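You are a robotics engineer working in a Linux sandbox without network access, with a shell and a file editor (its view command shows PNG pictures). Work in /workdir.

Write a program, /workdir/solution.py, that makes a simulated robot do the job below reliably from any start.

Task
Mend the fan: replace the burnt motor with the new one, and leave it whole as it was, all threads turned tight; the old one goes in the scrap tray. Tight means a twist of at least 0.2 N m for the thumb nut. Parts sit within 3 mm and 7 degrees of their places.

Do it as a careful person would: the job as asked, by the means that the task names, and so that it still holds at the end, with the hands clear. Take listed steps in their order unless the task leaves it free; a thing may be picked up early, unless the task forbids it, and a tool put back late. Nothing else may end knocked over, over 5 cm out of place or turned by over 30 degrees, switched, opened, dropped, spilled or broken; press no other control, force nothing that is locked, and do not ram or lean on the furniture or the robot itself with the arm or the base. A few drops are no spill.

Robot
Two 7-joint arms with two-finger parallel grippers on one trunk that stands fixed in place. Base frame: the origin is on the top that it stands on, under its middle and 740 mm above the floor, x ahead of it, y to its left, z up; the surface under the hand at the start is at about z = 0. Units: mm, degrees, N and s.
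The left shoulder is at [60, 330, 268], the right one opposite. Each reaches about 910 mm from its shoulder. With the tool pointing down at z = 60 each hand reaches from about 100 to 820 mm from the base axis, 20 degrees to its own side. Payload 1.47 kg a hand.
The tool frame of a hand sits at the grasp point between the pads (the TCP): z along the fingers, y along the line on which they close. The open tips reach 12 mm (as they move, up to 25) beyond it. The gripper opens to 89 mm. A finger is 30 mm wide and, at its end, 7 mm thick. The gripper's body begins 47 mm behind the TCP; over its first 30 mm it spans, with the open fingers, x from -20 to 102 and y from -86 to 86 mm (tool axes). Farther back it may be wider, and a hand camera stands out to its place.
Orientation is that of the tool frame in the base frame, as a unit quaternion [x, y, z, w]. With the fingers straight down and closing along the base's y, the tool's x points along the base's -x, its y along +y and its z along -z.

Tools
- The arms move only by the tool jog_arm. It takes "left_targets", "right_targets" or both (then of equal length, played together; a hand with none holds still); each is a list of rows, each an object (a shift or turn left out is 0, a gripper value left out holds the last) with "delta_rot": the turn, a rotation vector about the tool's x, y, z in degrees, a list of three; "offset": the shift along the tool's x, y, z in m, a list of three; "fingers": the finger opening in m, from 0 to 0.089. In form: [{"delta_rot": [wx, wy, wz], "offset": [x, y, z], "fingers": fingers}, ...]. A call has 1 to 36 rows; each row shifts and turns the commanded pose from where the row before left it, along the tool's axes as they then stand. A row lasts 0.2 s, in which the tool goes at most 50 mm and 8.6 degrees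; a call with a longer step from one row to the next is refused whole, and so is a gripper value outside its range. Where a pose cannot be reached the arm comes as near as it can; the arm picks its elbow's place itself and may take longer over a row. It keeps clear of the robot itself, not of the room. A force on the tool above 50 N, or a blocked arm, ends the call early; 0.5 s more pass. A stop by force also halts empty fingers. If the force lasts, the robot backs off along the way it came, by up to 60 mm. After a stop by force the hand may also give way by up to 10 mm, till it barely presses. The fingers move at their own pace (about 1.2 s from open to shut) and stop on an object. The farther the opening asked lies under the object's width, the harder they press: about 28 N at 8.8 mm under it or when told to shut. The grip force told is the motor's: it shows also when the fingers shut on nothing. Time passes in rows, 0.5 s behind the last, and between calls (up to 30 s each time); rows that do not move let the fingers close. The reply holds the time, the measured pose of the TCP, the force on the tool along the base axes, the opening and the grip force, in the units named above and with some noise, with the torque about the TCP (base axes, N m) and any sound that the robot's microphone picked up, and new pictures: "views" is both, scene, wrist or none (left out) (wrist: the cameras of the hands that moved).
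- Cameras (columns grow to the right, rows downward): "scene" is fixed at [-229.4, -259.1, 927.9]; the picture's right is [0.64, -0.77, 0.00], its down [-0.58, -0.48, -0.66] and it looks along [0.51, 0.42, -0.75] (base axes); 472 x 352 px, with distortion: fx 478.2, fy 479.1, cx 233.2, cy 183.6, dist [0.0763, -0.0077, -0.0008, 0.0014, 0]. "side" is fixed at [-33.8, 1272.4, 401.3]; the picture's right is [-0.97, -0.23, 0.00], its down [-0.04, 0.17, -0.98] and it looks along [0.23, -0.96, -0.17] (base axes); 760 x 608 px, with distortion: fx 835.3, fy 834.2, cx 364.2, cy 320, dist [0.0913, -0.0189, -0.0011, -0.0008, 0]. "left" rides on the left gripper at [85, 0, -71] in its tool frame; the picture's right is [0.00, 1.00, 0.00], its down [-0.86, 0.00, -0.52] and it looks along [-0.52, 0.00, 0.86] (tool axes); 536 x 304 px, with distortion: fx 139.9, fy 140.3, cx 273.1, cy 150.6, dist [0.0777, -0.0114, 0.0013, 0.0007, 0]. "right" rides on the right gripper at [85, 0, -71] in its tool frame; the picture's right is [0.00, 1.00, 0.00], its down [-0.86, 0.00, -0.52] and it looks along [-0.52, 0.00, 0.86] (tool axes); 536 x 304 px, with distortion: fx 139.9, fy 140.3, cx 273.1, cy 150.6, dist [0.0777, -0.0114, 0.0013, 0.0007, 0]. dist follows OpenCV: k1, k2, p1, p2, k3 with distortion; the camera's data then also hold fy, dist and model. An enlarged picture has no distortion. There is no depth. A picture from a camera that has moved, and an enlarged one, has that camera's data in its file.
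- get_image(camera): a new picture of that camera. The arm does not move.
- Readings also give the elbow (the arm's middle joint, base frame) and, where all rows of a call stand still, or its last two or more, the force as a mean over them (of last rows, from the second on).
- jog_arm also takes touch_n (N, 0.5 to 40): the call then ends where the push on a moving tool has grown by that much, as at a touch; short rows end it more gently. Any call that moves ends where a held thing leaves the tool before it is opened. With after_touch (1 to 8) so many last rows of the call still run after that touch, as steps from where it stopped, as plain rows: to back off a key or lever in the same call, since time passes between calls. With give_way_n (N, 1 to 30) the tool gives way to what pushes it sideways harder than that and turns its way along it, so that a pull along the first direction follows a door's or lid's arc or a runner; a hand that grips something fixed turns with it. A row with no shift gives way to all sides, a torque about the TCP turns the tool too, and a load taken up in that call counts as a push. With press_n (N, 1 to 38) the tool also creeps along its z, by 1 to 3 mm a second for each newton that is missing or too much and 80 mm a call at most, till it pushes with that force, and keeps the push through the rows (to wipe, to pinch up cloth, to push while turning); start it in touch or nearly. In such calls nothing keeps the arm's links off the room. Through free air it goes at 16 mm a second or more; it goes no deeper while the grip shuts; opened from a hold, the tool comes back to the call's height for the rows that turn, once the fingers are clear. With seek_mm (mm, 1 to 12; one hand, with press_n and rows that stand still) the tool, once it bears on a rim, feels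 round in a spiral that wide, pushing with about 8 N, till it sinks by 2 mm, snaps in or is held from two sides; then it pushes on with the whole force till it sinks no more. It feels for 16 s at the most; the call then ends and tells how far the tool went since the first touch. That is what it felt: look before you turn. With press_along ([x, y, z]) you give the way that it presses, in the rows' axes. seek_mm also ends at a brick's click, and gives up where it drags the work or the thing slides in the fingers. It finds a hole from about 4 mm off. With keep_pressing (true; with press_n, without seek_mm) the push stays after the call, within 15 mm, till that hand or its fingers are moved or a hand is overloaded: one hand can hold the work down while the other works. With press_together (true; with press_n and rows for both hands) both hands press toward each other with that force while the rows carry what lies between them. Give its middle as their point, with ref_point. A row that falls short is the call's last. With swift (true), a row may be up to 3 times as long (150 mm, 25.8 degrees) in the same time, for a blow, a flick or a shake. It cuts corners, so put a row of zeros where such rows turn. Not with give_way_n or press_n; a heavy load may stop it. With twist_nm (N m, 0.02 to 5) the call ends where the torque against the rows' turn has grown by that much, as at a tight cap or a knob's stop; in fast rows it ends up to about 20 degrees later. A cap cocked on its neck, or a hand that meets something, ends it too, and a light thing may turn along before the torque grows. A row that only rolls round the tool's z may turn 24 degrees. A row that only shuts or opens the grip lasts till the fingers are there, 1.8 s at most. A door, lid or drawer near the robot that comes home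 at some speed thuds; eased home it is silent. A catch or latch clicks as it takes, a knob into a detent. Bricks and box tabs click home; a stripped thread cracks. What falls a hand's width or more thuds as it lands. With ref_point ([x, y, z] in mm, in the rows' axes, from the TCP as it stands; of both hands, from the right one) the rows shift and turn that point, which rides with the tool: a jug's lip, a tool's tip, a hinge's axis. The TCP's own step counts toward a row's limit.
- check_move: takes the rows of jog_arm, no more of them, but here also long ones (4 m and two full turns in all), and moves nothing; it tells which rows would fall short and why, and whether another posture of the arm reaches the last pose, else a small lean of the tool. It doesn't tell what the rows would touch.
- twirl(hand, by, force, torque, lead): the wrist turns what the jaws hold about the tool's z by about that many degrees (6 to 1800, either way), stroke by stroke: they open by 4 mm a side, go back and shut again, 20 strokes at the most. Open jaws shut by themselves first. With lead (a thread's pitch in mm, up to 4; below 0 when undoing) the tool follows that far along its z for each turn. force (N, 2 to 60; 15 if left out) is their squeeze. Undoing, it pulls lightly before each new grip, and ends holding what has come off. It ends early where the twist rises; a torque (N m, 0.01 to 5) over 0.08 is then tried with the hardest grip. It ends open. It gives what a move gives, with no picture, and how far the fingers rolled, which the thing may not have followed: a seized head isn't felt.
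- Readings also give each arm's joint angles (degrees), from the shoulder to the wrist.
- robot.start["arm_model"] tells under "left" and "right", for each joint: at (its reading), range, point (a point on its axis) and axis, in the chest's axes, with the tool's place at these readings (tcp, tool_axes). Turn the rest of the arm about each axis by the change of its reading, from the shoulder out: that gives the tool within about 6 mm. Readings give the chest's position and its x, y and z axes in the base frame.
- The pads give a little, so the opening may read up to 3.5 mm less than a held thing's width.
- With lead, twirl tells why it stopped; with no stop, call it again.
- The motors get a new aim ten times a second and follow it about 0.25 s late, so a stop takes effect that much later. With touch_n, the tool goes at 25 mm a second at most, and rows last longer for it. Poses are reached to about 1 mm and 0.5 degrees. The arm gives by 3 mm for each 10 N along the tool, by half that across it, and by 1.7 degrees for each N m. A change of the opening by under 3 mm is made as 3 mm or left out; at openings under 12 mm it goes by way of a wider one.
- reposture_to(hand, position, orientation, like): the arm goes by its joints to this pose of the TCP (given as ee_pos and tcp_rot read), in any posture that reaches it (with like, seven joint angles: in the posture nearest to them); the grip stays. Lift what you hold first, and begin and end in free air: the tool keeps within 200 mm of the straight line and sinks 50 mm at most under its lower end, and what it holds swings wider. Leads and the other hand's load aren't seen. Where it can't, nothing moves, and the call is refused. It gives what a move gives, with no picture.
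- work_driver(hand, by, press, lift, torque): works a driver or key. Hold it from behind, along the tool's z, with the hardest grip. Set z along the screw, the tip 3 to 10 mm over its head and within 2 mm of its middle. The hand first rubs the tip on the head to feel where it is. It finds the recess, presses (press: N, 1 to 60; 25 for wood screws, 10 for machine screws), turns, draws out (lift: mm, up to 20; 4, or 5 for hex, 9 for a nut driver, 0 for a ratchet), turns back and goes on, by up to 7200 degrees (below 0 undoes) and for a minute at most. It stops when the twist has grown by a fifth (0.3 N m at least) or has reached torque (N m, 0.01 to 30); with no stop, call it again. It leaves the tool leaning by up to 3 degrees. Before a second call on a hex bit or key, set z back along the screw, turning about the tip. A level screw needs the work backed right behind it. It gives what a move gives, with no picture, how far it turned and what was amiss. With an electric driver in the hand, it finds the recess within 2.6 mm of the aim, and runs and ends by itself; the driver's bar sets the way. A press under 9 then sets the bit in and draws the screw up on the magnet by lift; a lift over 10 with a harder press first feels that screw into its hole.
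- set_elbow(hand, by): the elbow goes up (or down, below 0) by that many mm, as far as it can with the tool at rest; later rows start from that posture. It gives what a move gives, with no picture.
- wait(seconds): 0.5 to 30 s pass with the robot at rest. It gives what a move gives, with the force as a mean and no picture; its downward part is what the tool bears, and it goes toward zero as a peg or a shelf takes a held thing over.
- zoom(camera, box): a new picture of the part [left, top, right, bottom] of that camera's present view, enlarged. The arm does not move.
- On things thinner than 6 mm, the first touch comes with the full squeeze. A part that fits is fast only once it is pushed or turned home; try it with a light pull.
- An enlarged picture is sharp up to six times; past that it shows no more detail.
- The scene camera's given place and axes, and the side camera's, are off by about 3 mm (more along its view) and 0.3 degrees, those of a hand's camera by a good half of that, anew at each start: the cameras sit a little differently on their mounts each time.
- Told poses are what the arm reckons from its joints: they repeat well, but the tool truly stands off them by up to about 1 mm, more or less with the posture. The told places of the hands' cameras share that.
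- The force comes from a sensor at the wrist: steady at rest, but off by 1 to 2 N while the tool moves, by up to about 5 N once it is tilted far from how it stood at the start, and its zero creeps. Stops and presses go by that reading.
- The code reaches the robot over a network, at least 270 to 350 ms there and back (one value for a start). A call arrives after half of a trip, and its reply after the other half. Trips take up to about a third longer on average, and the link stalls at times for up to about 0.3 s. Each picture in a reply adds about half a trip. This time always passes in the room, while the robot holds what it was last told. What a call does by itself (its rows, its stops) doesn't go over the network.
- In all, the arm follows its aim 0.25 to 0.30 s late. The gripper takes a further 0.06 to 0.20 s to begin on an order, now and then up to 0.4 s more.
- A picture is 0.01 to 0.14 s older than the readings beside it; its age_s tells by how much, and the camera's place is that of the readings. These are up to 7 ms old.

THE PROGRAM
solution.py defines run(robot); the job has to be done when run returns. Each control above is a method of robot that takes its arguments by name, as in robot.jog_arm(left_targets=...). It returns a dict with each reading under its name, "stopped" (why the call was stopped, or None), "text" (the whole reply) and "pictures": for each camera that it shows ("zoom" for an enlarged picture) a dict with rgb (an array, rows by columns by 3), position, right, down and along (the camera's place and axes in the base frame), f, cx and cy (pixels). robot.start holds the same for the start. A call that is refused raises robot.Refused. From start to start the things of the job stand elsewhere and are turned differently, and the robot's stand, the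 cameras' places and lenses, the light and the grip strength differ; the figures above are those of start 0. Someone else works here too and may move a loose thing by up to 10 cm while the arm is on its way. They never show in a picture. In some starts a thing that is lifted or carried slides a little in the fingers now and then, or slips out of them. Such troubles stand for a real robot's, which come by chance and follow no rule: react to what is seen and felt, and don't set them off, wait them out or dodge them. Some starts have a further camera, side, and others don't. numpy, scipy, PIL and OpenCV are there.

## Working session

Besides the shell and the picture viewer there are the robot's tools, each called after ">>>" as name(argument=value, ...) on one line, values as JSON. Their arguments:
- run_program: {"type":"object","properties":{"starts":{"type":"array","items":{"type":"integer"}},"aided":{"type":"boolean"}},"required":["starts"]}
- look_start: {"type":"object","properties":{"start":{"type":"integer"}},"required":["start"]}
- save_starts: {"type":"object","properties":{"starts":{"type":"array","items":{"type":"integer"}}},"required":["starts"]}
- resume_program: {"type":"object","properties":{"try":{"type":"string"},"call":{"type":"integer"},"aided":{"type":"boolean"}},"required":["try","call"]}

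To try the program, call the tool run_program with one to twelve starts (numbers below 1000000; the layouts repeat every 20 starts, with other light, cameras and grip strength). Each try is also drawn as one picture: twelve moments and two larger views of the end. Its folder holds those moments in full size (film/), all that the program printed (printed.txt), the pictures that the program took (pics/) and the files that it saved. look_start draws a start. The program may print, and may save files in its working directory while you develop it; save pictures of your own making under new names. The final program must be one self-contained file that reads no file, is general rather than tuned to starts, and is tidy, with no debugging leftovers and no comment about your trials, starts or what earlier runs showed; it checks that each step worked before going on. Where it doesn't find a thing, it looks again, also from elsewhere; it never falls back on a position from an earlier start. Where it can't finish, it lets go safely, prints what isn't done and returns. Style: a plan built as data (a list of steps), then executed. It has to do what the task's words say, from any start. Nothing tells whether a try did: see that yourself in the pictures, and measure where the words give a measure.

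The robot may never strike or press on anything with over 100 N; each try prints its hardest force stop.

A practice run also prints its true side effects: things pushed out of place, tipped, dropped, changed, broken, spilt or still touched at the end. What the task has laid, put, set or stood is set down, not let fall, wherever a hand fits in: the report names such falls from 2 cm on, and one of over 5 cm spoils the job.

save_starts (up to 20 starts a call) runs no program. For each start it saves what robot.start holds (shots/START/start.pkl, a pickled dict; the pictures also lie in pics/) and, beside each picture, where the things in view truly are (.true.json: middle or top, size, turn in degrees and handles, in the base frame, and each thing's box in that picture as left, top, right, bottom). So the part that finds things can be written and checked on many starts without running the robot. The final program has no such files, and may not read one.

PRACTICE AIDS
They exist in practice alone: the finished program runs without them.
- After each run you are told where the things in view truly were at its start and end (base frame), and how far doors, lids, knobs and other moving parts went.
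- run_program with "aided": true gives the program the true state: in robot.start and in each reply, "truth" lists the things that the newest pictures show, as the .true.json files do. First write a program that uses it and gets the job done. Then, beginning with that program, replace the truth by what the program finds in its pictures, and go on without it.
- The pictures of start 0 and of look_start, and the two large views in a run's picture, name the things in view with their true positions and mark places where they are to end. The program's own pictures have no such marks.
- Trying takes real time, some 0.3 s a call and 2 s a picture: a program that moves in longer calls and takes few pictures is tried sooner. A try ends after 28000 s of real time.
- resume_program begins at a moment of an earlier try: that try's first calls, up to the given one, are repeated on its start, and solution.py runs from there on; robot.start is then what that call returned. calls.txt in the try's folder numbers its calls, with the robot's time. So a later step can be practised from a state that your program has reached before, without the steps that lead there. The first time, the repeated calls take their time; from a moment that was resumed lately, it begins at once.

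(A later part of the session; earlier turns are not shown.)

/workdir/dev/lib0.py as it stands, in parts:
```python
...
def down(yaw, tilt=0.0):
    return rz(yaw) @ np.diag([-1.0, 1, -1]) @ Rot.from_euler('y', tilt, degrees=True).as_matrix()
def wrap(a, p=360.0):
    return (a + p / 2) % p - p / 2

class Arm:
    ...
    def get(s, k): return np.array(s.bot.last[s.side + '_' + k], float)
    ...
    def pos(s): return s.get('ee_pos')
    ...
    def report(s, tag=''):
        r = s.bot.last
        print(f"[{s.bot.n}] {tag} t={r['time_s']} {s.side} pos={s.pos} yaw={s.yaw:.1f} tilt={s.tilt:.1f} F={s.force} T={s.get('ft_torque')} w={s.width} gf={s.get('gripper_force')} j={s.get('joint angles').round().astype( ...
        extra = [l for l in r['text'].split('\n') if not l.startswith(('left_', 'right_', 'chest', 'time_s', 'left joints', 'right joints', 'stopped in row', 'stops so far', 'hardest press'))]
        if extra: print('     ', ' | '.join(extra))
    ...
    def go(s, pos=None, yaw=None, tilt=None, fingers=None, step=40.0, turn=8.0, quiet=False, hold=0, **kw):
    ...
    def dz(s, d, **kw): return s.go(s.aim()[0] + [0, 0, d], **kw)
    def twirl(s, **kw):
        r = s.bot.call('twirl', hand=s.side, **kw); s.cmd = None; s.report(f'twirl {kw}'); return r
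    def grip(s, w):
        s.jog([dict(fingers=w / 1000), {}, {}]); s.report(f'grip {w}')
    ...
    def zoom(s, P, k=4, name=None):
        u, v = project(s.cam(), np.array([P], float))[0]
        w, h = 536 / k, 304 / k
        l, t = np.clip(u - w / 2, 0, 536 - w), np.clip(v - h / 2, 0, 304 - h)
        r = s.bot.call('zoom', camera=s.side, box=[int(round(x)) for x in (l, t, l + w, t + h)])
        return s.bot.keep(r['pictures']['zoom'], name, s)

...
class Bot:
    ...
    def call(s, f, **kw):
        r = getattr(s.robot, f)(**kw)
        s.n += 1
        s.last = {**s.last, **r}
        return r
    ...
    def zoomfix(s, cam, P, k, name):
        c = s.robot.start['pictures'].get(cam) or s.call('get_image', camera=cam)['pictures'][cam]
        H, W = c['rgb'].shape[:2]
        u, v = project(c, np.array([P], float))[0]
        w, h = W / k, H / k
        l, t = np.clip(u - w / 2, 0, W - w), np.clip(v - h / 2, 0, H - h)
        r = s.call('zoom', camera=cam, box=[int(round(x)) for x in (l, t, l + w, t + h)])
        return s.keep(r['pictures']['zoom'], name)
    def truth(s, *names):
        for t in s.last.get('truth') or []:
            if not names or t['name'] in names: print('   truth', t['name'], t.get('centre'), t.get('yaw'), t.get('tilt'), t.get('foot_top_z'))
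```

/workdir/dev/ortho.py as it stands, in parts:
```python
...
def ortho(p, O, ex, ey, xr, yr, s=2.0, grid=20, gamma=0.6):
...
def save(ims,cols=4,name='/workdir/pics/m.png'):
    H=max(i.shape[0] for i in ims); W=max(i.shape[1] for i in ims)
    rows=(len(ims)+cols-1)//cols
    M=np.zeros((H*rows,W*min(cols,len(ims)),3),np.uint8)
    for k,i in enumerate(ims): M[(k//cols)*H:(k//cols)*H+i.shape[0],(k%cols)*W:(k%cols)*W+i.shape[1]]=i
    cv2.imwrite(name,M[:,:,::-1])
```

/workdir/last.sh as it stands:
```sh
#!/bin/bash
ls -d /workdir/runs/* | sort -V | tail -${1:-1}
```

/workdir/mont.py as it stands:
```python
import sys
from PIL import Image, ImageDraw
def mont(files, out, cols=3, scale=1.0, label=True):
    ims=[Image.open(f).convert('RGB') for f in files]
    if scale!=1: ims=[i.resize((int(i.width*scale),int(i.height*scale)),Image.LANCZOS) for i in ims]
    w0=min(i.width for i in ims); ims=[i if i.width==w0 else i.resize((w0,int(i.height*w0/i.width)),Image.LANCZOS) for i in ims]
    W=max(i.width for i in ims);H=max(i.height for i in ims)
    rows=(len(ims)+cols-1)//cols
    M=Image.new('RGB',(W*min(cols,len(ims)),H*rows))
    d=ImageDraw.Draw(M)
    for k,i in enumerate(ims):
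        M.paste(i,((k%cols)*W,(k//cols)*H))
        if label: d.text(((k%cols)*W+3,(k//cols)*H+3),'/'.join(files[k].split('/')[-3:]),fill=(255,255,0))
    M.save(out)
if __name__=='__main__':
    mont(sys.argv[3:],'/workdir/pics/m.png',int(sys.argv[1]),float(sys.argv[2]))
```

View /workdir/pics/m.png

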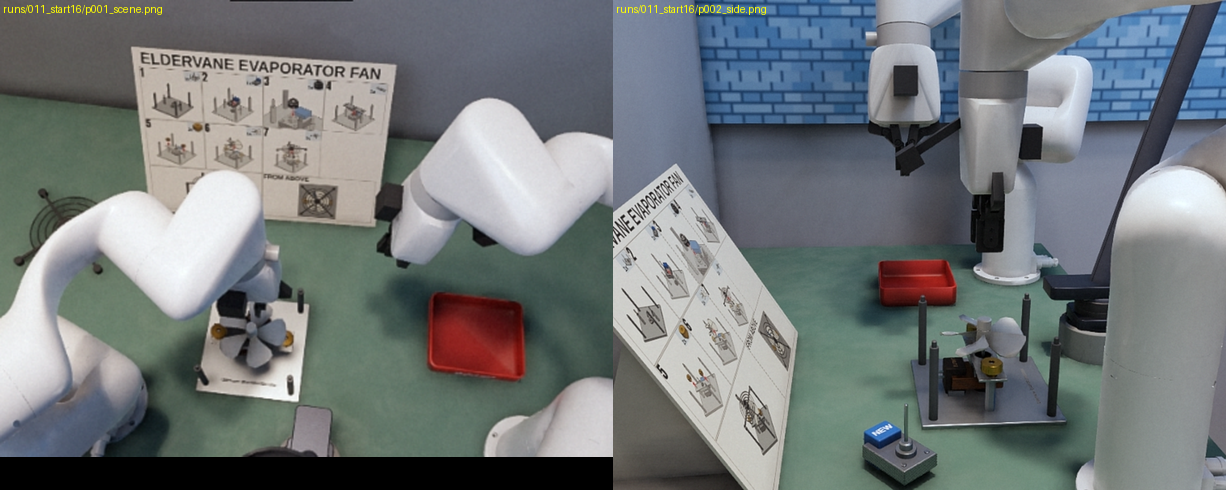

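```bash
cd /workdir; python3 - <<'EOF'
import sys; sys.path.insert(0,'/workdir/dev')
from ortho import *
yf=[110,160,10,-40,110,160,-40,60,10,60,60,60,60,60,-140,60,110,10,10,-40]
ims=[]
for s in (4,5,12,14):
    d=pickle.load(open(f'shots/{s}/start.pkl','rb')); p=d['pictures']['scene']
    ims.append(ortho(p,[0,yf[s],0],[0,-1,0],[-1,0,0],(-900,900),(-750,250),0.45,grid=100,gamma=0.8))
save(ims,2)
# lower edge of the blue panel in side views
rows=[]
for s in range(20):
    d=pickle.load(open(f'shots/{s}/start.pkl','rb'))
    for cam in ('side','scene'):
        p=d['pictures'][cam]; im=cv2.GaussianBlur(p['rgb'],(0,0),2); h=cv2.cvtColor(im,cv2.COLOR_RGB2HSV)
        m=((h[...,0]>97)&(h[...,0]<112)&(h[...,1]>80)&(h[...,2]>110)).astype(np.uint8)
        m=cv2.morphologyEx(m,cv2.MORPH_OPEN,np.ones((9,9)))
        n,l,st,_=cv2.connectedComponentsWithStats(m)
        if n<2 or st[1:,4].max()<3000: continue
        v,u=np.nonzero(l==1+st[1:,4].argmax())
        xy=cv2.undistortPoints(np.stack([u,v],-1).astype(float)[:,None],np.array([[p['f'],0,p['cx']],[0,p['fy'],p['cy']],[0,0,1]]),p['dist'])[:,0]
        D=xy[:,:1]*p['right']+xy[:,1:]*p['down']+p['along']
        sl=np.percentile(D[:,2]/-D[:,1],0.3)
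        print(s,cam,p['position'][1]-yf[s],p['position'][2],round(sl,3), [round(p['position'][2]+sl*(p['position'][1]-yf[s]-y)) for y in (-600,-650,-700,-750,-800)])
EOF
```

```text
0 side 1162.4 401.3 -0.08 [261, 257, 253, 249, 245]
0 scene -369.1 927.9 0.799 [1112, 1152, 1192, 1232, 1272]
1 side -438.1 815.0 0.762 [938, 976, 1015, 1053, 1091]
4 side 778.6 374.6 -0.078 [268, 264, 260, 256, 252]
4 scene -114.4 784.9 -0.958 [320, 272, 224, 176, 128]
5 side 734.7 476.7 -0.152 [274, 266, 258, 251, 243]
6 side 709.3 373.2 -0.084 [264, 259, 255, 251, 247]
6 scene 363.9 827.5 -0.607 [243, 213, 182, 152, 122]
8 side 685.2 369.7 -0.08 [267, 263, 259, 255, 251]
9 side 691.6 419.7 -0.118 [267, 261, 255, 249, 243]
10 side 754.4 370.1 -0.077 [266, 262, 258, 254, 251]
11 side 616.3 1014.7 -0.585 [303, 274, 245, 216, 186]
12 side 727.5 516.8 -0.177 [282, 274, 265, 256, 247]
13 side 1142.0 572.9 -0.17 [276, 268, 259, 251, 242]
14 side 812.3 520.5 -0.56 [-270, -298, -326, -354, -382]
15 side 634.1 507.1 -0.186 [277, 268, 259, 249, 240]
16 side 765.8 428.5 -0.119 [266, 260, 254, 248, 242]
17 side 703.5 524.9 -0.192 [274, 264, 255, 245, 235]
17 scene -478.4 852.8 -587.535 [-70591, -99968, -129345, -158722, -188098]
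18 side 684.2 518.0 -0.187 [278, 268, 259, 250, 240]
19 side 699.3 405.6 -0.106 [268, 262, 257, 252, 246]
```

View /workdir/pics/m.png

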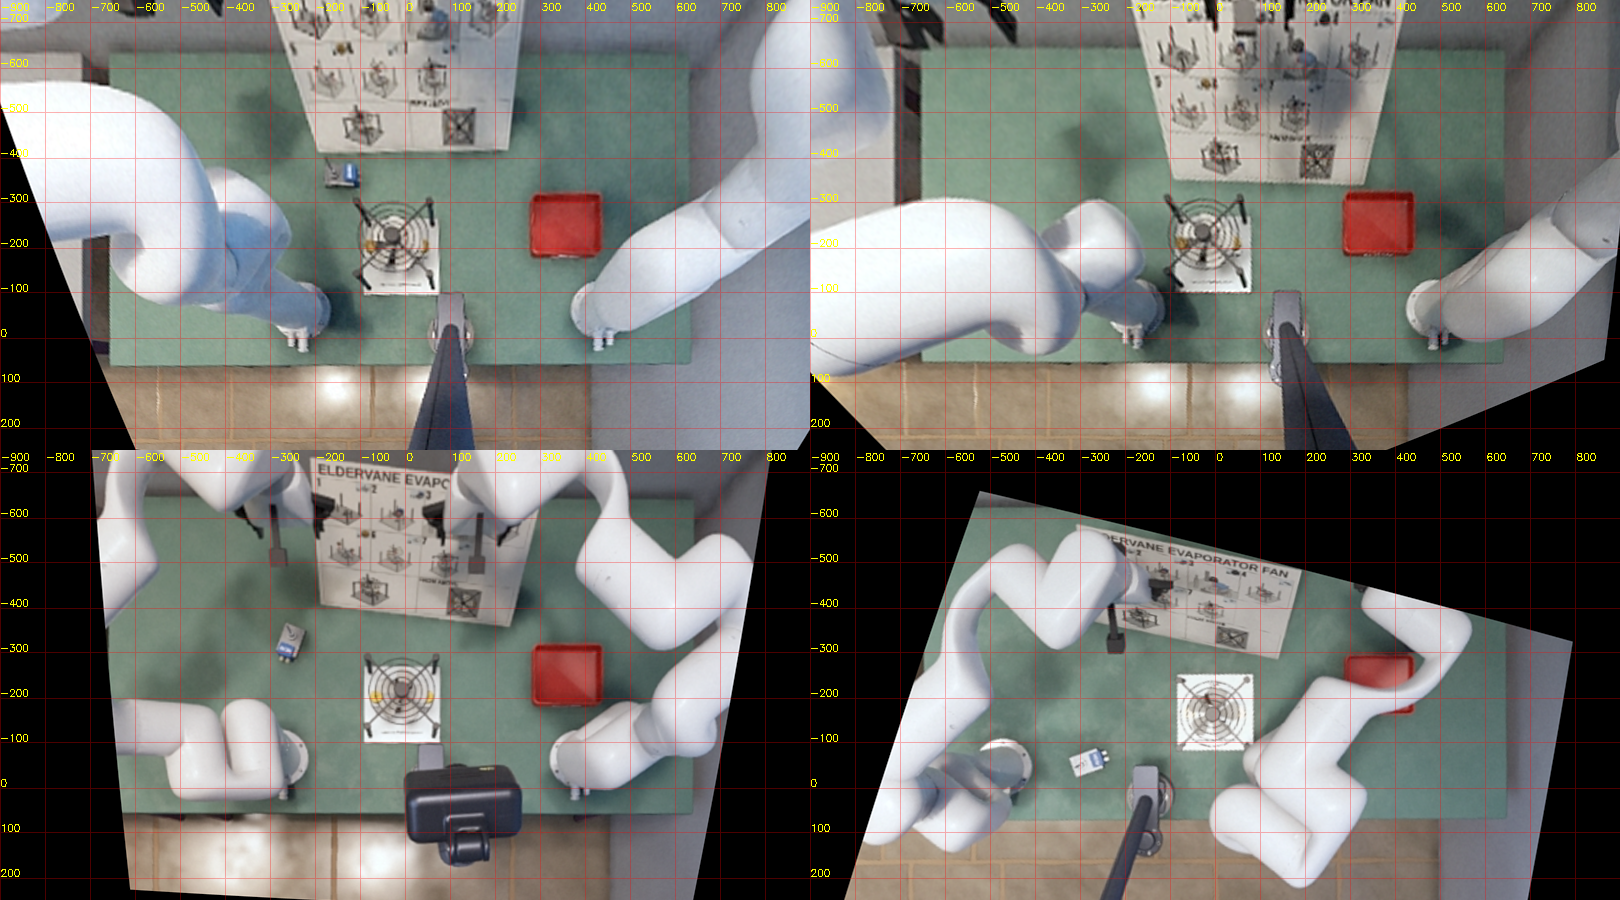

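```bash
cd /workdir; cat > dev/kin0.py <<'EOF'
class Chain:
    def __init__(s, start, side):
        m = start['arm_model'][side]
        o, A = np.array(start['chest position']), np.array(start['chest axes'])
        s.at, s.range = np.array(m['at']), np.array(m['range'])
        s.point, s.axis = o + np.array(m['point']) @ A, np.array(m['axis']) @ A
        s.axis /= np.linalg.norm(s.axis, axis=1)[:, None]
        s.tcp, s.R = o + np.array(m['tcp']) @ A, (np.array(m['tool_axes']) @ A).T
        s.sign = 1 if side == 'left' else -1
    def forward(s, q):
        q = np.atleast_2d(q)
        R, t = np.tile(np.eye(3), (len(q), 1, 1)), np.zeros((len(q), 3))
        P, A = [], []
        for i in range(7):
            p, a = R @ s.point[i] + t, R @ s.axis[i]
            T = Rot.from_rotvec(a * np.radians(q[:, i:i + 1] - s.at[i])).as_matrix()
            R, t = T @ R, np.einsum('nij,nj->ni', T, t - p) + p
            P.append(p); A.append(a)
        return np.stack(P, 1), np.stack(A, 1), R @ s.tcp + t, R @ s.R
    def postures(s, pos, R):
        j3 = np.arange(-120, 121, 10.0)
        d = np.array(pos[:2]) - s.point[0, :2]
        plane = np.degrees(np.arctan2(d[1], d[0]))
        q = np.tile([0, -30, 0, 130, 0, 70, 0.0], (len(j3), 1))
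        q[:, 2] = j3
        q[:, 0] = -s.sign * plane - j3
        q[:, 4] = j3 / 2
        free = [0, 1, 3, 4, 5, 6]
        for it in range(25):
            P, A, t, Rt = s.forward(q)
            if it == 0:
                M = np.swapaxes(Rt, 1, 2) @ R
                q[:, 6] += np.degrees(np.arctan2(M[:, 1, 0], M[:, 0, 0]))
                continue
            e = np.hstack([pos - t, 250 * Rot.from_matrix(R @ np.swapaxes(Rt, 1, 2)).as_rotvec()])
            J = np.concatenate([np.cross(A, t[:, None] - P), 250 * A], 2)[:, free]
            dq = np.linalg.solve(J @ np.swapaxes(J, 1, 2) + 100 * np.eye(6), J @ e[..., None])[..., 0]
            q[:, free] += np.degrees(dq / np.maximum(1, np.abs(dq).max(1, keepdims=True) / .4))
        q[:, [0, 4, 6]] = wrap(q[:, [0, 4, 6]])
        ok = (np.linalg.norm(e, axis=1) < 2) & (q > s.range[:, 0] + 1).all(1) & (q < s.range[:, 1] - 1).all(1)
        return q[ok], P[ok]
EOF
python3 - <<'EOF'
exec(open('dev/lib0.py').read()); exec(open('dev/kin0.py').read())
d=pickle.load(open('shots/16/start.pkl','rb'))
L,R=Chain(d,'left'),Chain(d,'right')
print(R.forward([63,-40,-16,147,-2,62,141])[2], R.forward([63,-40,-16,147,-2,62,141])[0][0,3])
def show(c,pos,yaw,tilt=0):
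    t=time.time(); q,P=c.postures(np.array(pos,float),down(yaw,tilt))
    print(pos,yaw,tilt,round(time.time()-t,3))
    for a,p in list(zip(q,P))[::3]: print('    ',a.round().astype(int),'elbow',p[3].round().astype(int),'wrist',p[4].round().astype(int))
show(R,[216,89,34],90,-38)
show(R,[216,0,184],90,-38)
show(R,[216,-61,34],90,-38)
show(R,[265,-200,35],180)
show(R,[265,-200,200],180)
show(L,[184,297,30],180)
EOF
```

```text
[[269.97 -83.63 265.07]] [   4.67 -469.95  524.81]
[216, 89, 34] 90 -38 0.014
     [ 172  -41 -120  137 -142    8  -92] elbow [ 276 -316  472] wrist [292 -65 227]
     [141  34 -70 146 122  40  60] elbow [ -48 -180  502] wrist [150 -33 252]
     [111  16 -40 143 125  24  45] elbow [  49 -205  538] wrist [162 -20 262]
     [ 80  13 -10 141 128  18  36] elbow [  88 -216  542] wrist [171 -15 266]
     [ 50  14  20 140 134  12  26] elbow [ 124 -227  540] wrist [183  -9 271]
     [ 15  24  50 134 160   4 -13] elbow [ 196 -252  521] wrist [233  -5 274]
     [ -6  63  80 150  53 -44  77] elbow [ 329 -304  392] wrist [142 -50 239]
     [-39 -34 110 146 122  40  60] elbow [ -48 -180  502] wrist [150 -33 252]
[216, 0, 184] 90 -38 0.011
     [ 162   85 -120  163   98   95   90] elbow [-203 -199  318] wrist [ 140 -152  379]
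     [ 85 -40 -30 171   9  12 137] elbow [  72 -484  522] wrist [ 164 -196  344]
     [ 63 -35   0 167  53  21 107] elbow [   3 -440  538] wrist [ 143 -169  365]
     [ 30 -39  30 164  73  38  93] elbow [ -83 -383  524] wrist [ 140 -156  376]
     [-18 -86  60 163  98  95  90] elbow [-203 -198  317] wrist [ 140 -152  379]
[216, -61, 34] 90 -38 0.01
     [ 145  -26 -120  179  -28  -29  136] elbow [ 210 -381  520] wrist [ 163 -256  195]
     [136 -62 -90 175  53 -38  66] elbow [ 282 -472  406] wrist [ 147 -189  249]
     [ 84  -7 -30 166 121  21  25] elbow [  87 -326  564] wrist [ 183 -159  271]
     [ 55  -7   0 167 120  24  29] elbow [  70 -315  565] wrist [ 179 -160  270]
     [ 26  -8  30 167 119  28  32] elbow [  52 -305  564] wrist [ 176 -162  268]
     [ -3 -14  60 169 118  35  38] elbow [  14 -282  558] wrist [ 169 -166  266]
     [-46  28  90 158 150   4 -22] elbow [ 191 -392  528] wrist [ 244 -157  272]
[265, -200, 35] 180 0 0.011
     [ 167   29 -120  171   49   34    0] elbow [ -45 -258  537] wrist [ 189 -200  282]
     [ 94 -56 -80 168 -73  59  80] elbow [ 129 -563  439] wrist [ 252 -275  282]
     [ 70 -25 -50 172 -40  30  59] elbow [  67 -430  548] wrist [ 225 -265  282]
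     [ 47 -19 -20 174 -16  25  43] elbow [  38 -380  561] wrist [ 209 -251  282]
     [ 25 -19  10 174   8  24  27] elbow [  14 -341  562] wrist [ 197 -235  282]
     [  2 -22  40 173  31  28  12] elbow [ -14 -299  555] wrist [ 191 -215  282]
     [-21 -37  70 170  59  41  -7] elbow [ -72 -225  513] wrist [ 190 -191  282]
     [-94  37 110 170 -59  41  72] elbow [  98 -494  513] wrist [ 241 -272  282]
[265, -200, 200] 180 0 0.01
     [111 -90 -50 153 -53 107  90] elbow [ 202 -589  302] wrist [ 266 -275  446]
     [ 55 -50 -20 159 -16  70  48] elbow [ -36 -499  494] wrist [ 214 -256  447]
     [ 21 -48  10 159   8  68  25] elbow [-114 -387  503] wrist [ 196 -232  447]
     [-17 -63  40 157  35  81  -3] elbow [-161 -226  439] wrist [ 189 -197  447]
[184, 297, 30] 180 0 0.009
```

```bash
cd /workdir; python3 - <<'EOF'
exec(open('dev/lib0.py').read()); exec(open('dev/kin0.py').read())
d=pickle.load(open('shots/19/start.pkl','rb'))
L,R=Chain(d,'left'),Chain(d,'right')
def sim(c,q,dp,dyaw,n=40):
    q=np.array(q,float)
    for i in range(n):
        P,A,t,Rt=c.forward(q)
        J=np.concatenate([np.cross(A,t[:,None]-P),250*A],2)[0].T
        q+=np.degrees(np.linalg.pinv(J)@np.r_[np.array(dp)/n,0,0,250*np.radians(dyaw)/n])
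    return q
print(sim(R,[102.4,-32.1,-33,151.1,-20,58.5,-95.7],[0,0,0],-45),[93,-30.1,-24.5,151.6,-14.2,56.9,-55.5])
print(sim(R,[77.1,-74.2,-32.6,163.1,-31.,88.8,-111.5],[-40,185,-25],0),[102.4,-32.1,-33,151.1,-20,58.5,-95.7])
print(sim(R,[68,-27.5,-0.4,152,-0.4,55.5,67.6],[40,-185,25],90),[70.7,-71.3,-29.,163.9,-27.2,85.4,-27.])
print(sim(R,[64.1, -54.9, -34.1, 128.1, -28.1, 100.4, -142.5],[220-332.9,-225+322.4,-53],0),[63.5,-63.3,-16.1,147.7,-14.6,94.5,-125.])
EOF
```

```text
[ 93.49 -29.65 -24.81 151.41 -14.25  57.01 -55.6 ] [93, -30.1, -24.5, 151.6, -14.2, 56.9, -55.5]
[102.62 -32.54 -33.24 151.19 -20.03  58.67 -95.07] [102.4, -32.1, -33, 151.1, -20, 58.5, -95.7]
[ 71.05 -71.65 -28.96 164.46 -27.38  85.4  -26.8 ] [70.7, -71.3, -29.0, 163.9, -27.2, 85.4, -27.0]
[  64.14  -63.16  -16.53  147.44  -15.04   94.86 -124.53] [63.5, -63.3, -16.1, 147.7, -14.6, 94.5, -125.0]
```

```bash
cd /workdir; cat >> dev/kin0.py <<'EOF'

START16 = None
def travel(a, pos, yaw, tilt=0.0, wall=-560, fingers=None):
    c = Chain(MODEL, a.side)
    R = down(yaw, tilt)
    q, P = c.postures(np.array(pos, float), R)
    cost = np.abs(q[:, 2]) / 30 + np.maximum(0, wall + 170 - P[:, 3, 1]) / 10 + np.maximum(0, 25 - np.abs(q[:, 5])) / 5 + np.maximum(0, np.abs(q[:, 4]) - 90) / 60
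    k = cost.argmin()
    a.bot.call('reposture_to', hand=a.side, position=[float(x) for x in pos], orientation=Rot.from_matrix(R).as_quat().tolist(), like=q[k].tolist())
    a.cmd = (np.array(pos, float), yaw, tilt, R)
    a.report(f'travel {np.array(pos)} {yaw} {tilt} like {q[k].round()}')
    if fingers is not None: a.grip(fingers)
def look(a, P, yaw, elev, dist, k, name):
    tilt = elev - 90 + 15
    R = down(yaw, tilt)
    d = Rot.from_euler('y', -15, degrees=True).apply([0, 0, 1.0])
    travel(a, np.array(P, float) - R @ (d * dist + [85, 0, -71]), yaw, tilt)
    return a.zoom(P, k, name)
EOF
python3 - <<'EOF'
import pickle
d=pickle.load(open('shots/16/start.pkl','rb'))
open('dev/model16.py','w').write('MODEL = '+repr({k:d[k] for k in ('arm_model','chest position','chest axes')})+'\n')
EOF
cat > dev/e8.py <<'EOF'
def run(robot):
    b = Bot(robot); L, R = b.L, b.Rt
    print(robot.start.keys())
    F = np.array([181, 114, 0.])
    for N, park in (([182, 60], [250, -60]), ([179, 168], [310, -60])):
        N = np.array(N + [0.])
        travel(R, N + [0, 0, 170], 180, fingers=36)
        R.go(N + [0, 0, 82.5])
        R.zoom(N + [0, 0, 65], 4, 'nutpre')
        for i in range(3):
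            r = R.twirl(by=-1800, force=30, lead=-1.0)
            b.truth('thumb nut')
            if R.get('gripper_force') > 3: break
        R.zoom(R.pos + [0, 0, -18], 4, 'nutoff')
        R.dz(80)
        R.zoom(R.pos + [0, 0, -18], 4, 'nutheld'); b.truth('thumb nut', 'fan frame')
        travel(R, park + [170], 180)
        R.go(park + [40]); R.go(park + [25], touch_n=2); R.grip(36); R.dz(130)
    look(R, [280, -60, 10], 180, 45, 150, 4, 'nuts')
    look(R, F+[0,0,50], 135, 45, 190, 3, 'side')
    b.zoomfix('side', F+[0,0,50], 6, 'side')
    b.truth('thumb nut', 'fan frame', 'motor bridge')
EOF
cat dev/lib0.py dev/kin0.py dev/model16.py dev/e8.py > solution.py
```

```text
(no output)
```

>>> resume_program(try="010_start16", call=84, aided=true)

```text
start 16: the program ran to its end; ended at 584 s after 36 calls; force stops 0; side effects: none; picture: runs/012_start16/film.png
truly, at the start (base frame, mm): new motor middle [295.0, 269.0, 41.0], turned -140.0 degrees; grommet middle [180.0, 110.0, 45.0], turned -90.0 degrees; motor bridge middle [180.0, 110.0, 46.0], turned -90.0 degrees; fan wheel middle [181.0, 109.0, 86.0], turned -90.0 degrees; thumb nut middle [180.0, 164.0, 60.0], turned -90.0 degrees; thumb nut middle [180.0, 56.0, 60.0], turned -90.0 degrees; fan guard middle [180.0, 110.0, 112.0], turned -90.0 degrees; burnt motor middle [194.0, 110.0, 47.0], turned -90.0 degrees; scrap top [240.0, -250.0, 4.0], turned -90.0 degrees; leaflet middle [518.0, 142.0, 133.0], turned -87.0 degrees; fan frame middle [180.0, 110.0, 53.0], turned -90.0 degrees
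truly, at the end (base frame, mm): new motor middle [295.0, 269.0, 41.0], turned -140.0 degrees; grommet middle [179.0, 125.0, 45.0], turned -84.0 degrees; motor bridge middle [179.0, 125.0, 46.0], turned -85.0 degrees; fan wheel middle [352.0, 638.0, 16.0], turned -89.0 degrees; thumb nut middle [310.0, -60.0, 9.0], turned 91.0 degrees; thumb nut middle [250.0, -60.0, 9.0], turned -89.0 degrees; fan guard middle [352.0, 480.0, 14.0], turned -89.0 degrees; burnt motor middle [192.0, 127.0, 47.0], turned -84.0 degrees; scrap top [240.0, -250.0, 4.0], turned -90.0 degrees; fan frame middle [178.0, 126.0, 53.0], turned -84.0 degrees; leaflet middle [518.0, 142.0, 133.0], turned -87.0 degrees; scrap tray middle [240.0, -250.0, 18.0], turned -90.0 degrees
-540.0 | strokes: 4 | stopped: it has come off its thread and is still held
   truth thumb nut [178.0, 168.0, 72.0] 1.0 1 [63.0, 81.0]
   truth thumb nut [250.0, -60.0, 9.0] -89.0 0 [0.0, 17.0]
[24] go [178.   167.11 174.78] None None {} t=565.1 right pos=[179.1 166.2 174.3] yaw=89.8 tilt=-0.6 F=[ 0.1  0.5 -0.6] T=[-0.08  0.02  0.01] w=24.8 gf=28.3 j=[  12   30   74  112  -32   63 -171] el=[ 204 -249  516] 
   truth thumb nut [179.0, 167.0, 152.0] 1.0 1 [143.0, 160.0]
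   truth thumb nut [250.0, -60.0, 9.0] -89.0 0 [0.0, 17.0]
   truth fan frame [180.0, 113.0, 53.0] -88.0 0 [0.0, 106.0]
[26] travel [310 -60 170] 180 0.0 like [ 47. -15.   0. 143.  -0.  52.  47.] t=570.9 right pos=[310.  -60.1 170.3] yaw=-179.8 tilt=0.1 F=[-0.3  0.4 -0.5] T=[-0.06 -0.04  0.  ] w=24.8 gf=27.4 j=[ 44 -15   3 143   1  52  46] el=[  38 -347  564] 
[27] go [310. -60.  40.] None None {} t=572.6 right pos=[310.2 -59.7  39.5] yaw=-179.8 tilt=0.1 F=[-0.1  0.3 -0.4] T=[-0.05 -0.01  0.  ] w=24.8 gf=27.3 j=[ 43   3   4 150  -1  27  48] el=[ 108 -280  558] 
[28] go [310. -60.  25.] None None {'touch_n': 2} t=574.2 right pos=[310.7 -59.6  30.9] yaw=-179.8 tilt=0.1 F=[0.1 0.4 0. ] T=[-0.05 -0.01  0.  ] w=24.8 gf=28.0 j=[ 43   5   4 150  -1  25  48] el=[ 114 -274  555] stopped in row 1 (right hand): the force on the tool changed by as much as was asked; the commanded pose now l
[29] grip 36 t=576.1 right pos=[309.9 -59.7  30.8] yaw=-179.8 tilt=0.2 F=[ 0.   0.4 -0.1] T=[-0.06  0.    0.  ] w=36.0 gf=0.1 j=[ 43   5   4 150  -1  25  48] el=[ 114 -275  556] 
[30] go [309.9  -59.76 160.83] None None {} t=577.8 right pos=[309.8 -60.4 161.4] yaw=-179.8 tilt=0.2 F=[ 0.1  0.3 -0.3] T=[-0.05  0.03  0.  ] w=36.0 gf=0.0 j=[ 42 -15   5 144   2  50  46] el=[  39 -343  565] 
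[31] travel [276.95 -60.    97.08] 180 -30 like [ 40.   6.   0. 133.  20.  66.  27.] t=579.3 right pos=[276.9 -60.   97.5] yaw=179.9 tilt=-29.8 F=[-0.4  0.5  0. ] T=[-0.07 -0.04  0.04] w=36.0 gf=0.0 j=[ 40   6   0 133  21  66  27] el=[ 124 -276  554] 
[33] travel [198.85  96.15 165.36] 135 -30 like [ 61.  -3.   0. 136.  42.  46.  77.] t=581.8 right pos=[198.3  95.8 165.1] yaw=135.1 tilt=-30.1 F=[ 0.   0.1 -0.2] T=[-0.01  0.02  0.01] w=36.0 gf=0.0 j=[ 50  -4  11 136  42  47  76] el=[  74 -298  564] 
   truth motor bridge [179.0, 125.0, 46.0] -85.0 0 [40.0, 52.0]
   truth thumb nut [310.0, -60.0, 9.0] 91.0 0 [0.0, 17.0]
   truth thumb nut [250.0, -60.0, 9.0] -89.0 0 [0.0, 17.0]
   truth fan frame [178.0, 126.0, 53.0] -84.0 0 [0.0, 106.0]
```

```bash
cd /workdir; d=$(./last.sh); python3 mont.py 3 1.1 $d/p0*.png; cat $d/calls.txt | tail -1;  head -24 $d/printed.txt | cut -c1-420
```

```text
120 583.2 s zoom
dict_keys(['stopped', 'text', 'time_s', 'left_ee_pos', 'left_tcp_rot', 'left_contact_force', 'left_ft_torque', 'left_grip_width', 'left_gripper_force', 'left_joint angles', 'left_elbow', 'right_ee_pos', 'right_tcp_rot', 'right_contact_force', 'right_ft_torque', 'right_grip_width', 'right_gripper_force', 'right_joint angles', 'right_elbow', "right joints allow a turn about the tool's z of", 'the right forearm leant on
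[1] travel [182.  60. 170.] 180 0.0 like [ 73.  -7.   0. 135.  -0.  52.  73.] t=168.4 right pos=[182.6  59.5 170.3] yaw=179.8 tilt=0.1 F=[0.1 0.3 0.1] T=[-0.04  0.01  0.  ] w=88.8 gf=0.1 j=[ 73  -8   0 135   0  52  73] el=[  64 -317  565] 
[2] grip 36 t=171.4 right pos=[182.5  59.5 170.3] yaw=179.8 tilt=0.1 F=[ 0.   0.4 -0.1] T=[-0.06  0.01  0.  ] w=36.0 gf=0.1 j=[ 73  -8   0 135   0  52  73] el=[  64 -317  565] 
[3] go [182.   60.   82.5] None None {} t=172.9 right pos=[182.2  60.3  82.9] yaw=179.8 tilt=0.1 F=[0.1 0.4 0.1] T=[-0.05  0.01  0.01] w=36.0 gf=0.0 j=[ 72   3   1 141   0  37  73] el=[  80 -267  558] 
[5] twirl {'by': -1800, 'force': 30, 'lead': -1.0} t=242.3 right pos=[182.4  60.2  85. ] yaw=39.7 tilt=-0.2 F=[0.1 0.4 0. ] T=[-0.06  0.01  0.  ] w=37.9 gf=0.0 j=[  40    3   32  140   -3   37 -144] el=[  87 -271  558] 
      fingers rolled: -940.0 | strokes: 6
   truth thumb nut [180.0, 168.0, 60.0] -88.0 0 [52.0, 69.0]
   truth thumb nut [182.0, 60.0, 63.0] 131.0 0 [54.0, 71.0]
[6] twirl {'by': -1800, 'force': 30, 'lead': -1.0} t=318.3 right pos=[182.2  59.4  87.6] yaw=49.5 tilt=-0.0 F=[0.  0.5 0.1] T=[-0.07  0.    0.  ] w=37.9 gf=0.1 j=[  33    2   39  141   -2   37 -156] el=[  86 -273  559] 
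      fingers rolled: -910.0 | strokes: 6
   truth thumb nut [180.0, 168.0, 60.0] -88.0 0 [52.0, 69.0]
   truth thumb nut [182.0, 60.0, 65.0] -40.0 0 [57.0, 74.0]
[7] twirl {'by': -1800, 'force': 30, 'lead': -1.0} t=364.8 right pos=[181.4  59.   94. ] yaw=49.3 tilt=0.2 F=[-0.1  0.1 -0.5] T=[-0.01 -0.01  0.  ] w=24.8 gf=27.9 j=[  31    1   41  140    0   39 -156] el=[  82 -276  560] it has come off its thread and is still held
      fingers rolled: -540.0 | strokes: 4 | stopped: it has come off its thread and is still held
   truth thumb nut [179.0, 168.0, 60.0] -88.0 0 [52.0, 69.0]
   truth thumb nut [182.0, 60.0, 72.0] 140.0 1 [63.0, 81.0]
[9] go [181.42  58.98 174.15] None None {} t=366.5 right pos=[181.7  59.3 173.8] yaw=49.2 tilt=0.1 F=[ 0.3  0.4 -0.5] T=[-0.07  0.04  0.01] w=24.8 gf=27.9 j=[  32  -10   40  135    8   53 -163] el=[  32 -308  564] 
   truth thumb nut [179.0, 168.0, 60.0] -88.0 0 [52.0, 69.0]
   truth thumb nut [182.0, 60.0, 152.0] 140.0 1 [143.0, 161.0]
   truth fan frame [181.0, 114.0, 53.0] -88.0 0 [0.0, 106.0]
[11] travel [250 -60 170] 180 0.0 like [ 55. -23.   0. 150.  -0.  54.  55.] t=372.3 right pos=[250.  -60.  170.1] yaw=-179.9 tilt=0.1 F=[ 0.3  0.4 -0.4] T=[-0.07  0.04  0.  ] w=24.8 gf=28.0 j=[ 53 -23   2 150   1  54  54] el=[  18 -383  558] 
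[12] go [250. -60.  40.] None None {} t=374.0 right pos=[250.2 -59.9  39.8] yaw=-179.8 tilt=0.1 F=[ 0.1  0.4 -0.3] T=[-0.06  0.01  0.01] w=24.8 gf=28.2 j=[ 51  -3   4 158   0  25  54] el=[  81 -299  563] 
[13] go [250. -60.  25.] None None {'touch_n': 2} t=375.6 right pos=[250.4 -59.5  30.5] yaw=-179.8 tilt=0.1 F=[-0.1  0.   0.9] T=[-0.06  0.01  0.01] w=24.8 gf=27.6 j=[ 51  -1   4 158   0  23  55] el=[  88 -290  562] stopped in row 1 (right hand): the force on the tool changed by as much as was asked; the commanded pose now l
[14] grip 36 t=377.5 right pos=[250.4 -59.5  30.5] yaw=-179.8 tilt=0.1 F=[0.1 0.3 0.2] T=[-0.05  0.01  0.01] w=36.0 gf=0.0 j=[ 51  -1   4 158   0  23  55] el=[  88 -290  562] 
```

View /workdir/pics/m.png

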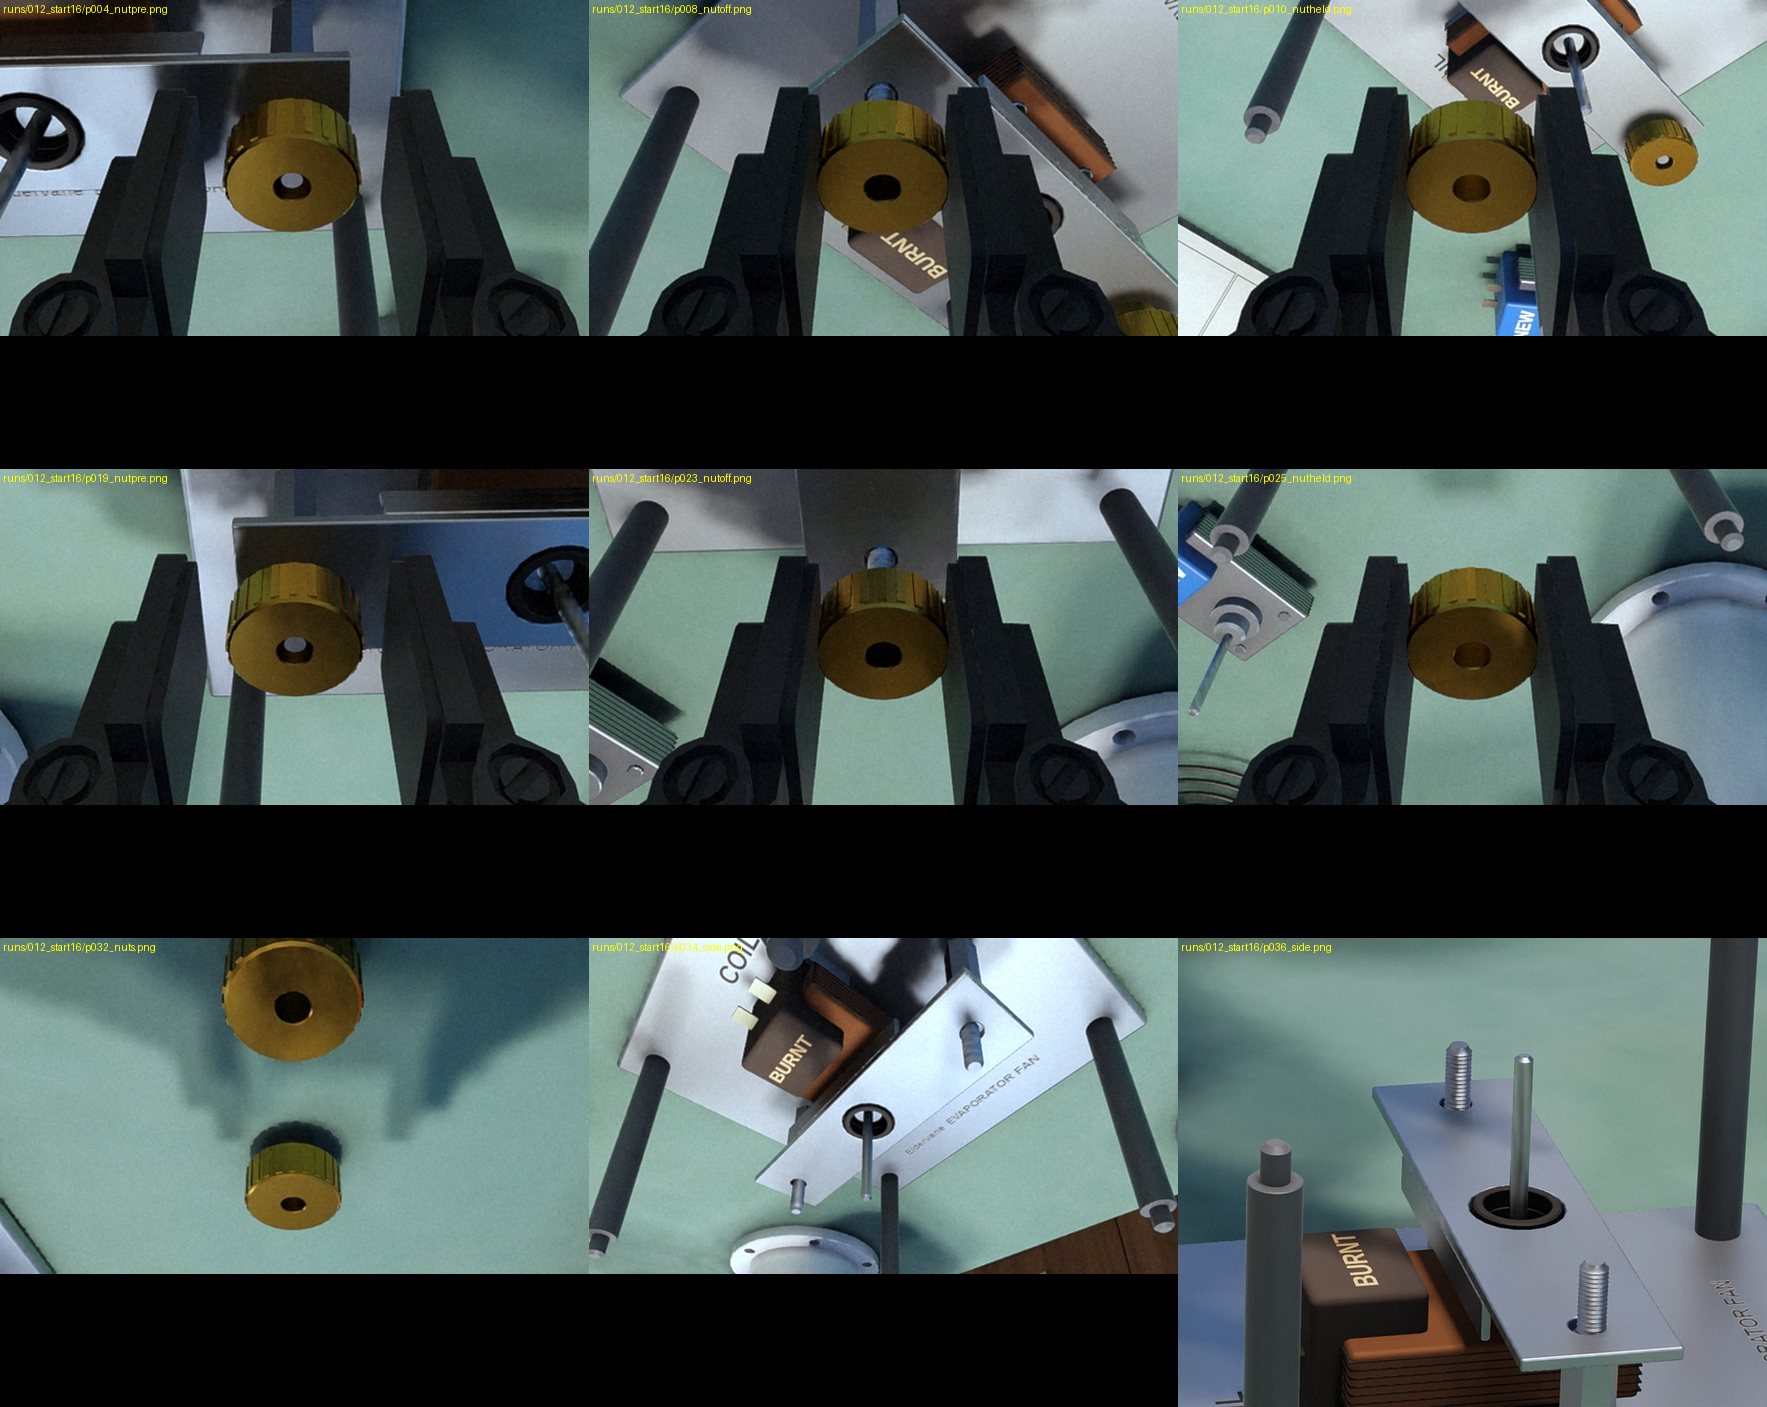

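```bash
cd /workdir; cat > dev/e9.py <<'EOF'
def run(robot):
    b = Bot(robot); L, R = b.L, b.Rt
    F = np.array([180, 113.5, 0.]); a = 2.0
    R.go([310, -60, 230])
    travel(R, F + [0, 0, 230], 90 + a, fingers=46)
    R.go(F + [0, 0, 70])
    R.grip(0)
    for i in range(5): R.dz(3, step=1)
    R.dz(50)
    R.zoom(R.pos + [0, 0, -20], 2, 'bridgeheld'); b.truth('motor bridge', 'grommet', 'burnt motor')
    R.dz(80)
    travel(R, [370, -110, 200], 90)
    R.go([370, -110, 45]); R.go([370, -110, 22], touch_n=2); R.grip(46); R.dz(170)
    look(R, [370, -110, 10], 180, 80, 220, 3, 'bridge')
    look(R, [370, -110, 10], 135, 35, 220, 3, 'bridge')
    R.go([300, -100, 260], 180, 0)
    look(R, F+[0,0,40], 180, 75, 240, 3, 'top')
    b.zoomfix('side', F+[0,0,40], 6, 'side')
    b.truth('fan frame', 'motor bridge', 'grommet', 'burnt motor')
EOF
cat dev/lib0.py dev/kin0.py dev/model16.py dev/e9.py > solution.py
```

```text
(no output)
```

>>> resume_program(try="012_start16", call=114, aided=true)

```text
start 16: the program ran to its end; ended at 622 s after 27 calls; force stops 0; side effects: none; picture: runs/013_start16/film.png
truly, at the start (base frame, mm): new motor middle [295.0, 269.0, 41.0], turned -140.0 degrees; grommet middle [180.0, 110.0, 45.0], turned -90.0 degrees; motor bridge middle [180.0, 110.0, 46.0], turned -90.0 degrees; fan wheel middle [181.0, 109.0, 86.0], turned -90.0 degrees; thumb nut middle [180.0, 164.0, 60.0], turned -90.0 degrees; thumb nut middle [180.0, 56.0, 60.0], turned -90.0 degrees; fan guard middle [180.0, 110.0, 112.0], turned -90.0 degrees; burnt motor middle [194.0, 110.0, 47.0], turned -90.0 degrees; scrap top [240.0, -250.0, 4.0], turned -90.0 degrees; leaflet middle [518.0, 142.0, 133.0], turned -87.0 degrees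; fan frame middle [180.0, 110.0, 53.0], turned -90.0 degrees
truly, at the end (base frame, mm): new motor middle [295.0, 269.0, 41.0], turned -140.0 degrees; grommet middle [180.0, 113.0, 45.0], turned -88.0 degrees; motor bridge middle [370.0, -110.0, 6.0], turned -90.0 degrees; fan wheel middle [352.0, 638.0, 16.0], turned -89.0 degrees; thumb nut middle [310.0, -60.0, 9.0], turned 91.0 degrees; thumb nut middle [250.0, -60.0, 9.0], turned -89.0 degrees; fan guard middle [352.0, 480.0, 14.0], turned -89.0 degrees; burnt motor middle [194.0, 114.0, 47.0], turned -88.0 degrees; scrap top [240.0, -250.0, 4.0], turned -90.0 degrees; fan frame middle [180.0, 113.0, 53.0], turned -88.0 degrees; leaflet middle [518.0, 142.0, 133.0], turned -87.0 degrees; scrap tray middle [240.0, -250.0, 18.0], turned -90.0 degrees
 F=[-0.2  0.1 -1.1] T=[-0.03 -0.02  0.  ] w=34.0 gf=27.6 j=[ 71  -1   4 120   0  61 163] el=[  72 -285  562] 
[14] travel [ 370 -110  200] 90 0.0 like [ 35. -15.   0. 138.  -0.  58. 125.] t=600.9 right pos=[ 369.8 -109.4  199.9] yaw=90.2 tilt=0.1 F=[-0.1  0.5 -0.8] T=[-0.08 -0.01  0.  ] w=34.0 gf=27.9 j=[ 34 -15   2 138   0  58 125] el=[  37 -344  565] 
[15] go [ 370. -110.   45.] None None {} t=603.4 right pos=[ 370.5 -110.1   44.5] yaw=90.2 tilt=0.1 F=[ 0.   0.2 -0.7] T=[-0.03  0.01  0.  ] w=34.0 gf=28.0 j=[ 32   4   3 148  -1  28 126] el=[ 121 -288  556] 
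[16] go [ 370. -110.   22.] None None {'touch_n': 2} t=605.2 right pos=[ 370.2 -109.5   29.9] yaw=90.2 tilt=0.1 F=[0.1 0.3 0. ] T=[-0.04 -0.01 -0.01] w=34.0 gf=27.9 j=[ 33   7   3 148  -1  25 126] el=[ 132 -281  553] stopped in row 1 (right hand): the force on the tool changed by as much as was asked; the commanded pose now l
[17] grip 46 t=606.8 right pos=[ 370.2 -109.5   29.9] yaw=90.2 tilt=0.1 F=[-0.1  0.3  0.2] T=[-0.05  0.    0.  ] w=46.4 gf=0.1 j=[ 33   7   3 148  -1  25 126] el=[ 132 -281  553] 
[18] go [ 370.22 -109.55  199.84] None None {} t=608.7 right pos=[ 370.5 -110.9  199.9] yaw=90.2 tilt=-0.2 F=[ 0.   0.2 -0.3] T=[-0.03  0.    0.  ] w=46.4 gf=0.0 j=[ 32 -15   3 138   1  58 124] el=[  35 -342  564] 
[19] travel [ 329.71 -110.    148.52] 180 5 like [ 41. -20.   0. 152.  -5.  44.  44.] t=611.4 right pos=[ 330.  -110.1  148.8] yaw=180.0 tilt=4.8 F=[-0.2  0.5  0.1] T=[-0.08 -0.01  0.01] w=46.4 gf=0.1 j=[ 40 -20   0 152  -4  45  44] el=[  22 -362  562] 
[21] travel [ 419.12 -159.12  136.43] 135 -40 like [  8.  11.   0. 122.  32.  75.  37.] t=614.4 right pos=[ 419.1 -159.2  136. ] yaw=135.2 tilt=-40.2 F=[-0.3  0.3 -0.2] T=[-0.03 -0.01  0.  ] w=46.4 gf=0.1 j=[  9  12   0 122  32  76  37] el=[ 169 -314  545] 
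[23] go [ 300. -100.  260.] 180 0 {} t=618.1 right pos=[ 300.2 -100.2  259.7] yaw=179.8 tilt=0.0 F=[-0.1  0.4  0.2] T=[-0.05 -0.02  0.  ] w=46.4 gf=0.1 j=[ 25 -29  16 138   8  71  36] el=[ -36 -359  548] 
[24] travel [157.12 113.5  200.82] 180 0 like [ 78.  -1.   0. 123.  -0.  58.  78.] t=620.2 right pos=[156.8 114.2 200.5] yaw=-179.9 tilt=-0.1 F=[ 0.   0.3 -0.2] T=[-0.04  0.    0.  ] w=46.4 gf=0.1 j=[ 72  -1   6 123   0  58  78] el=[  70 -284  562] 
   truth grommet [180.0, 113.0, 45.0] -88.0 0 [38.0, 53.0]
   truth motor bridge [370.0, -110.0, 6.0] -90.0 0 [0.0, 12.0]
   truth burnt motor [194.0, 114.0, 47.0] -88.0 0 [6.0, 88.0]
   truth fan frame [180.0, 113.0, 53.0] -88.0 0 [0.0, 106.0]
```

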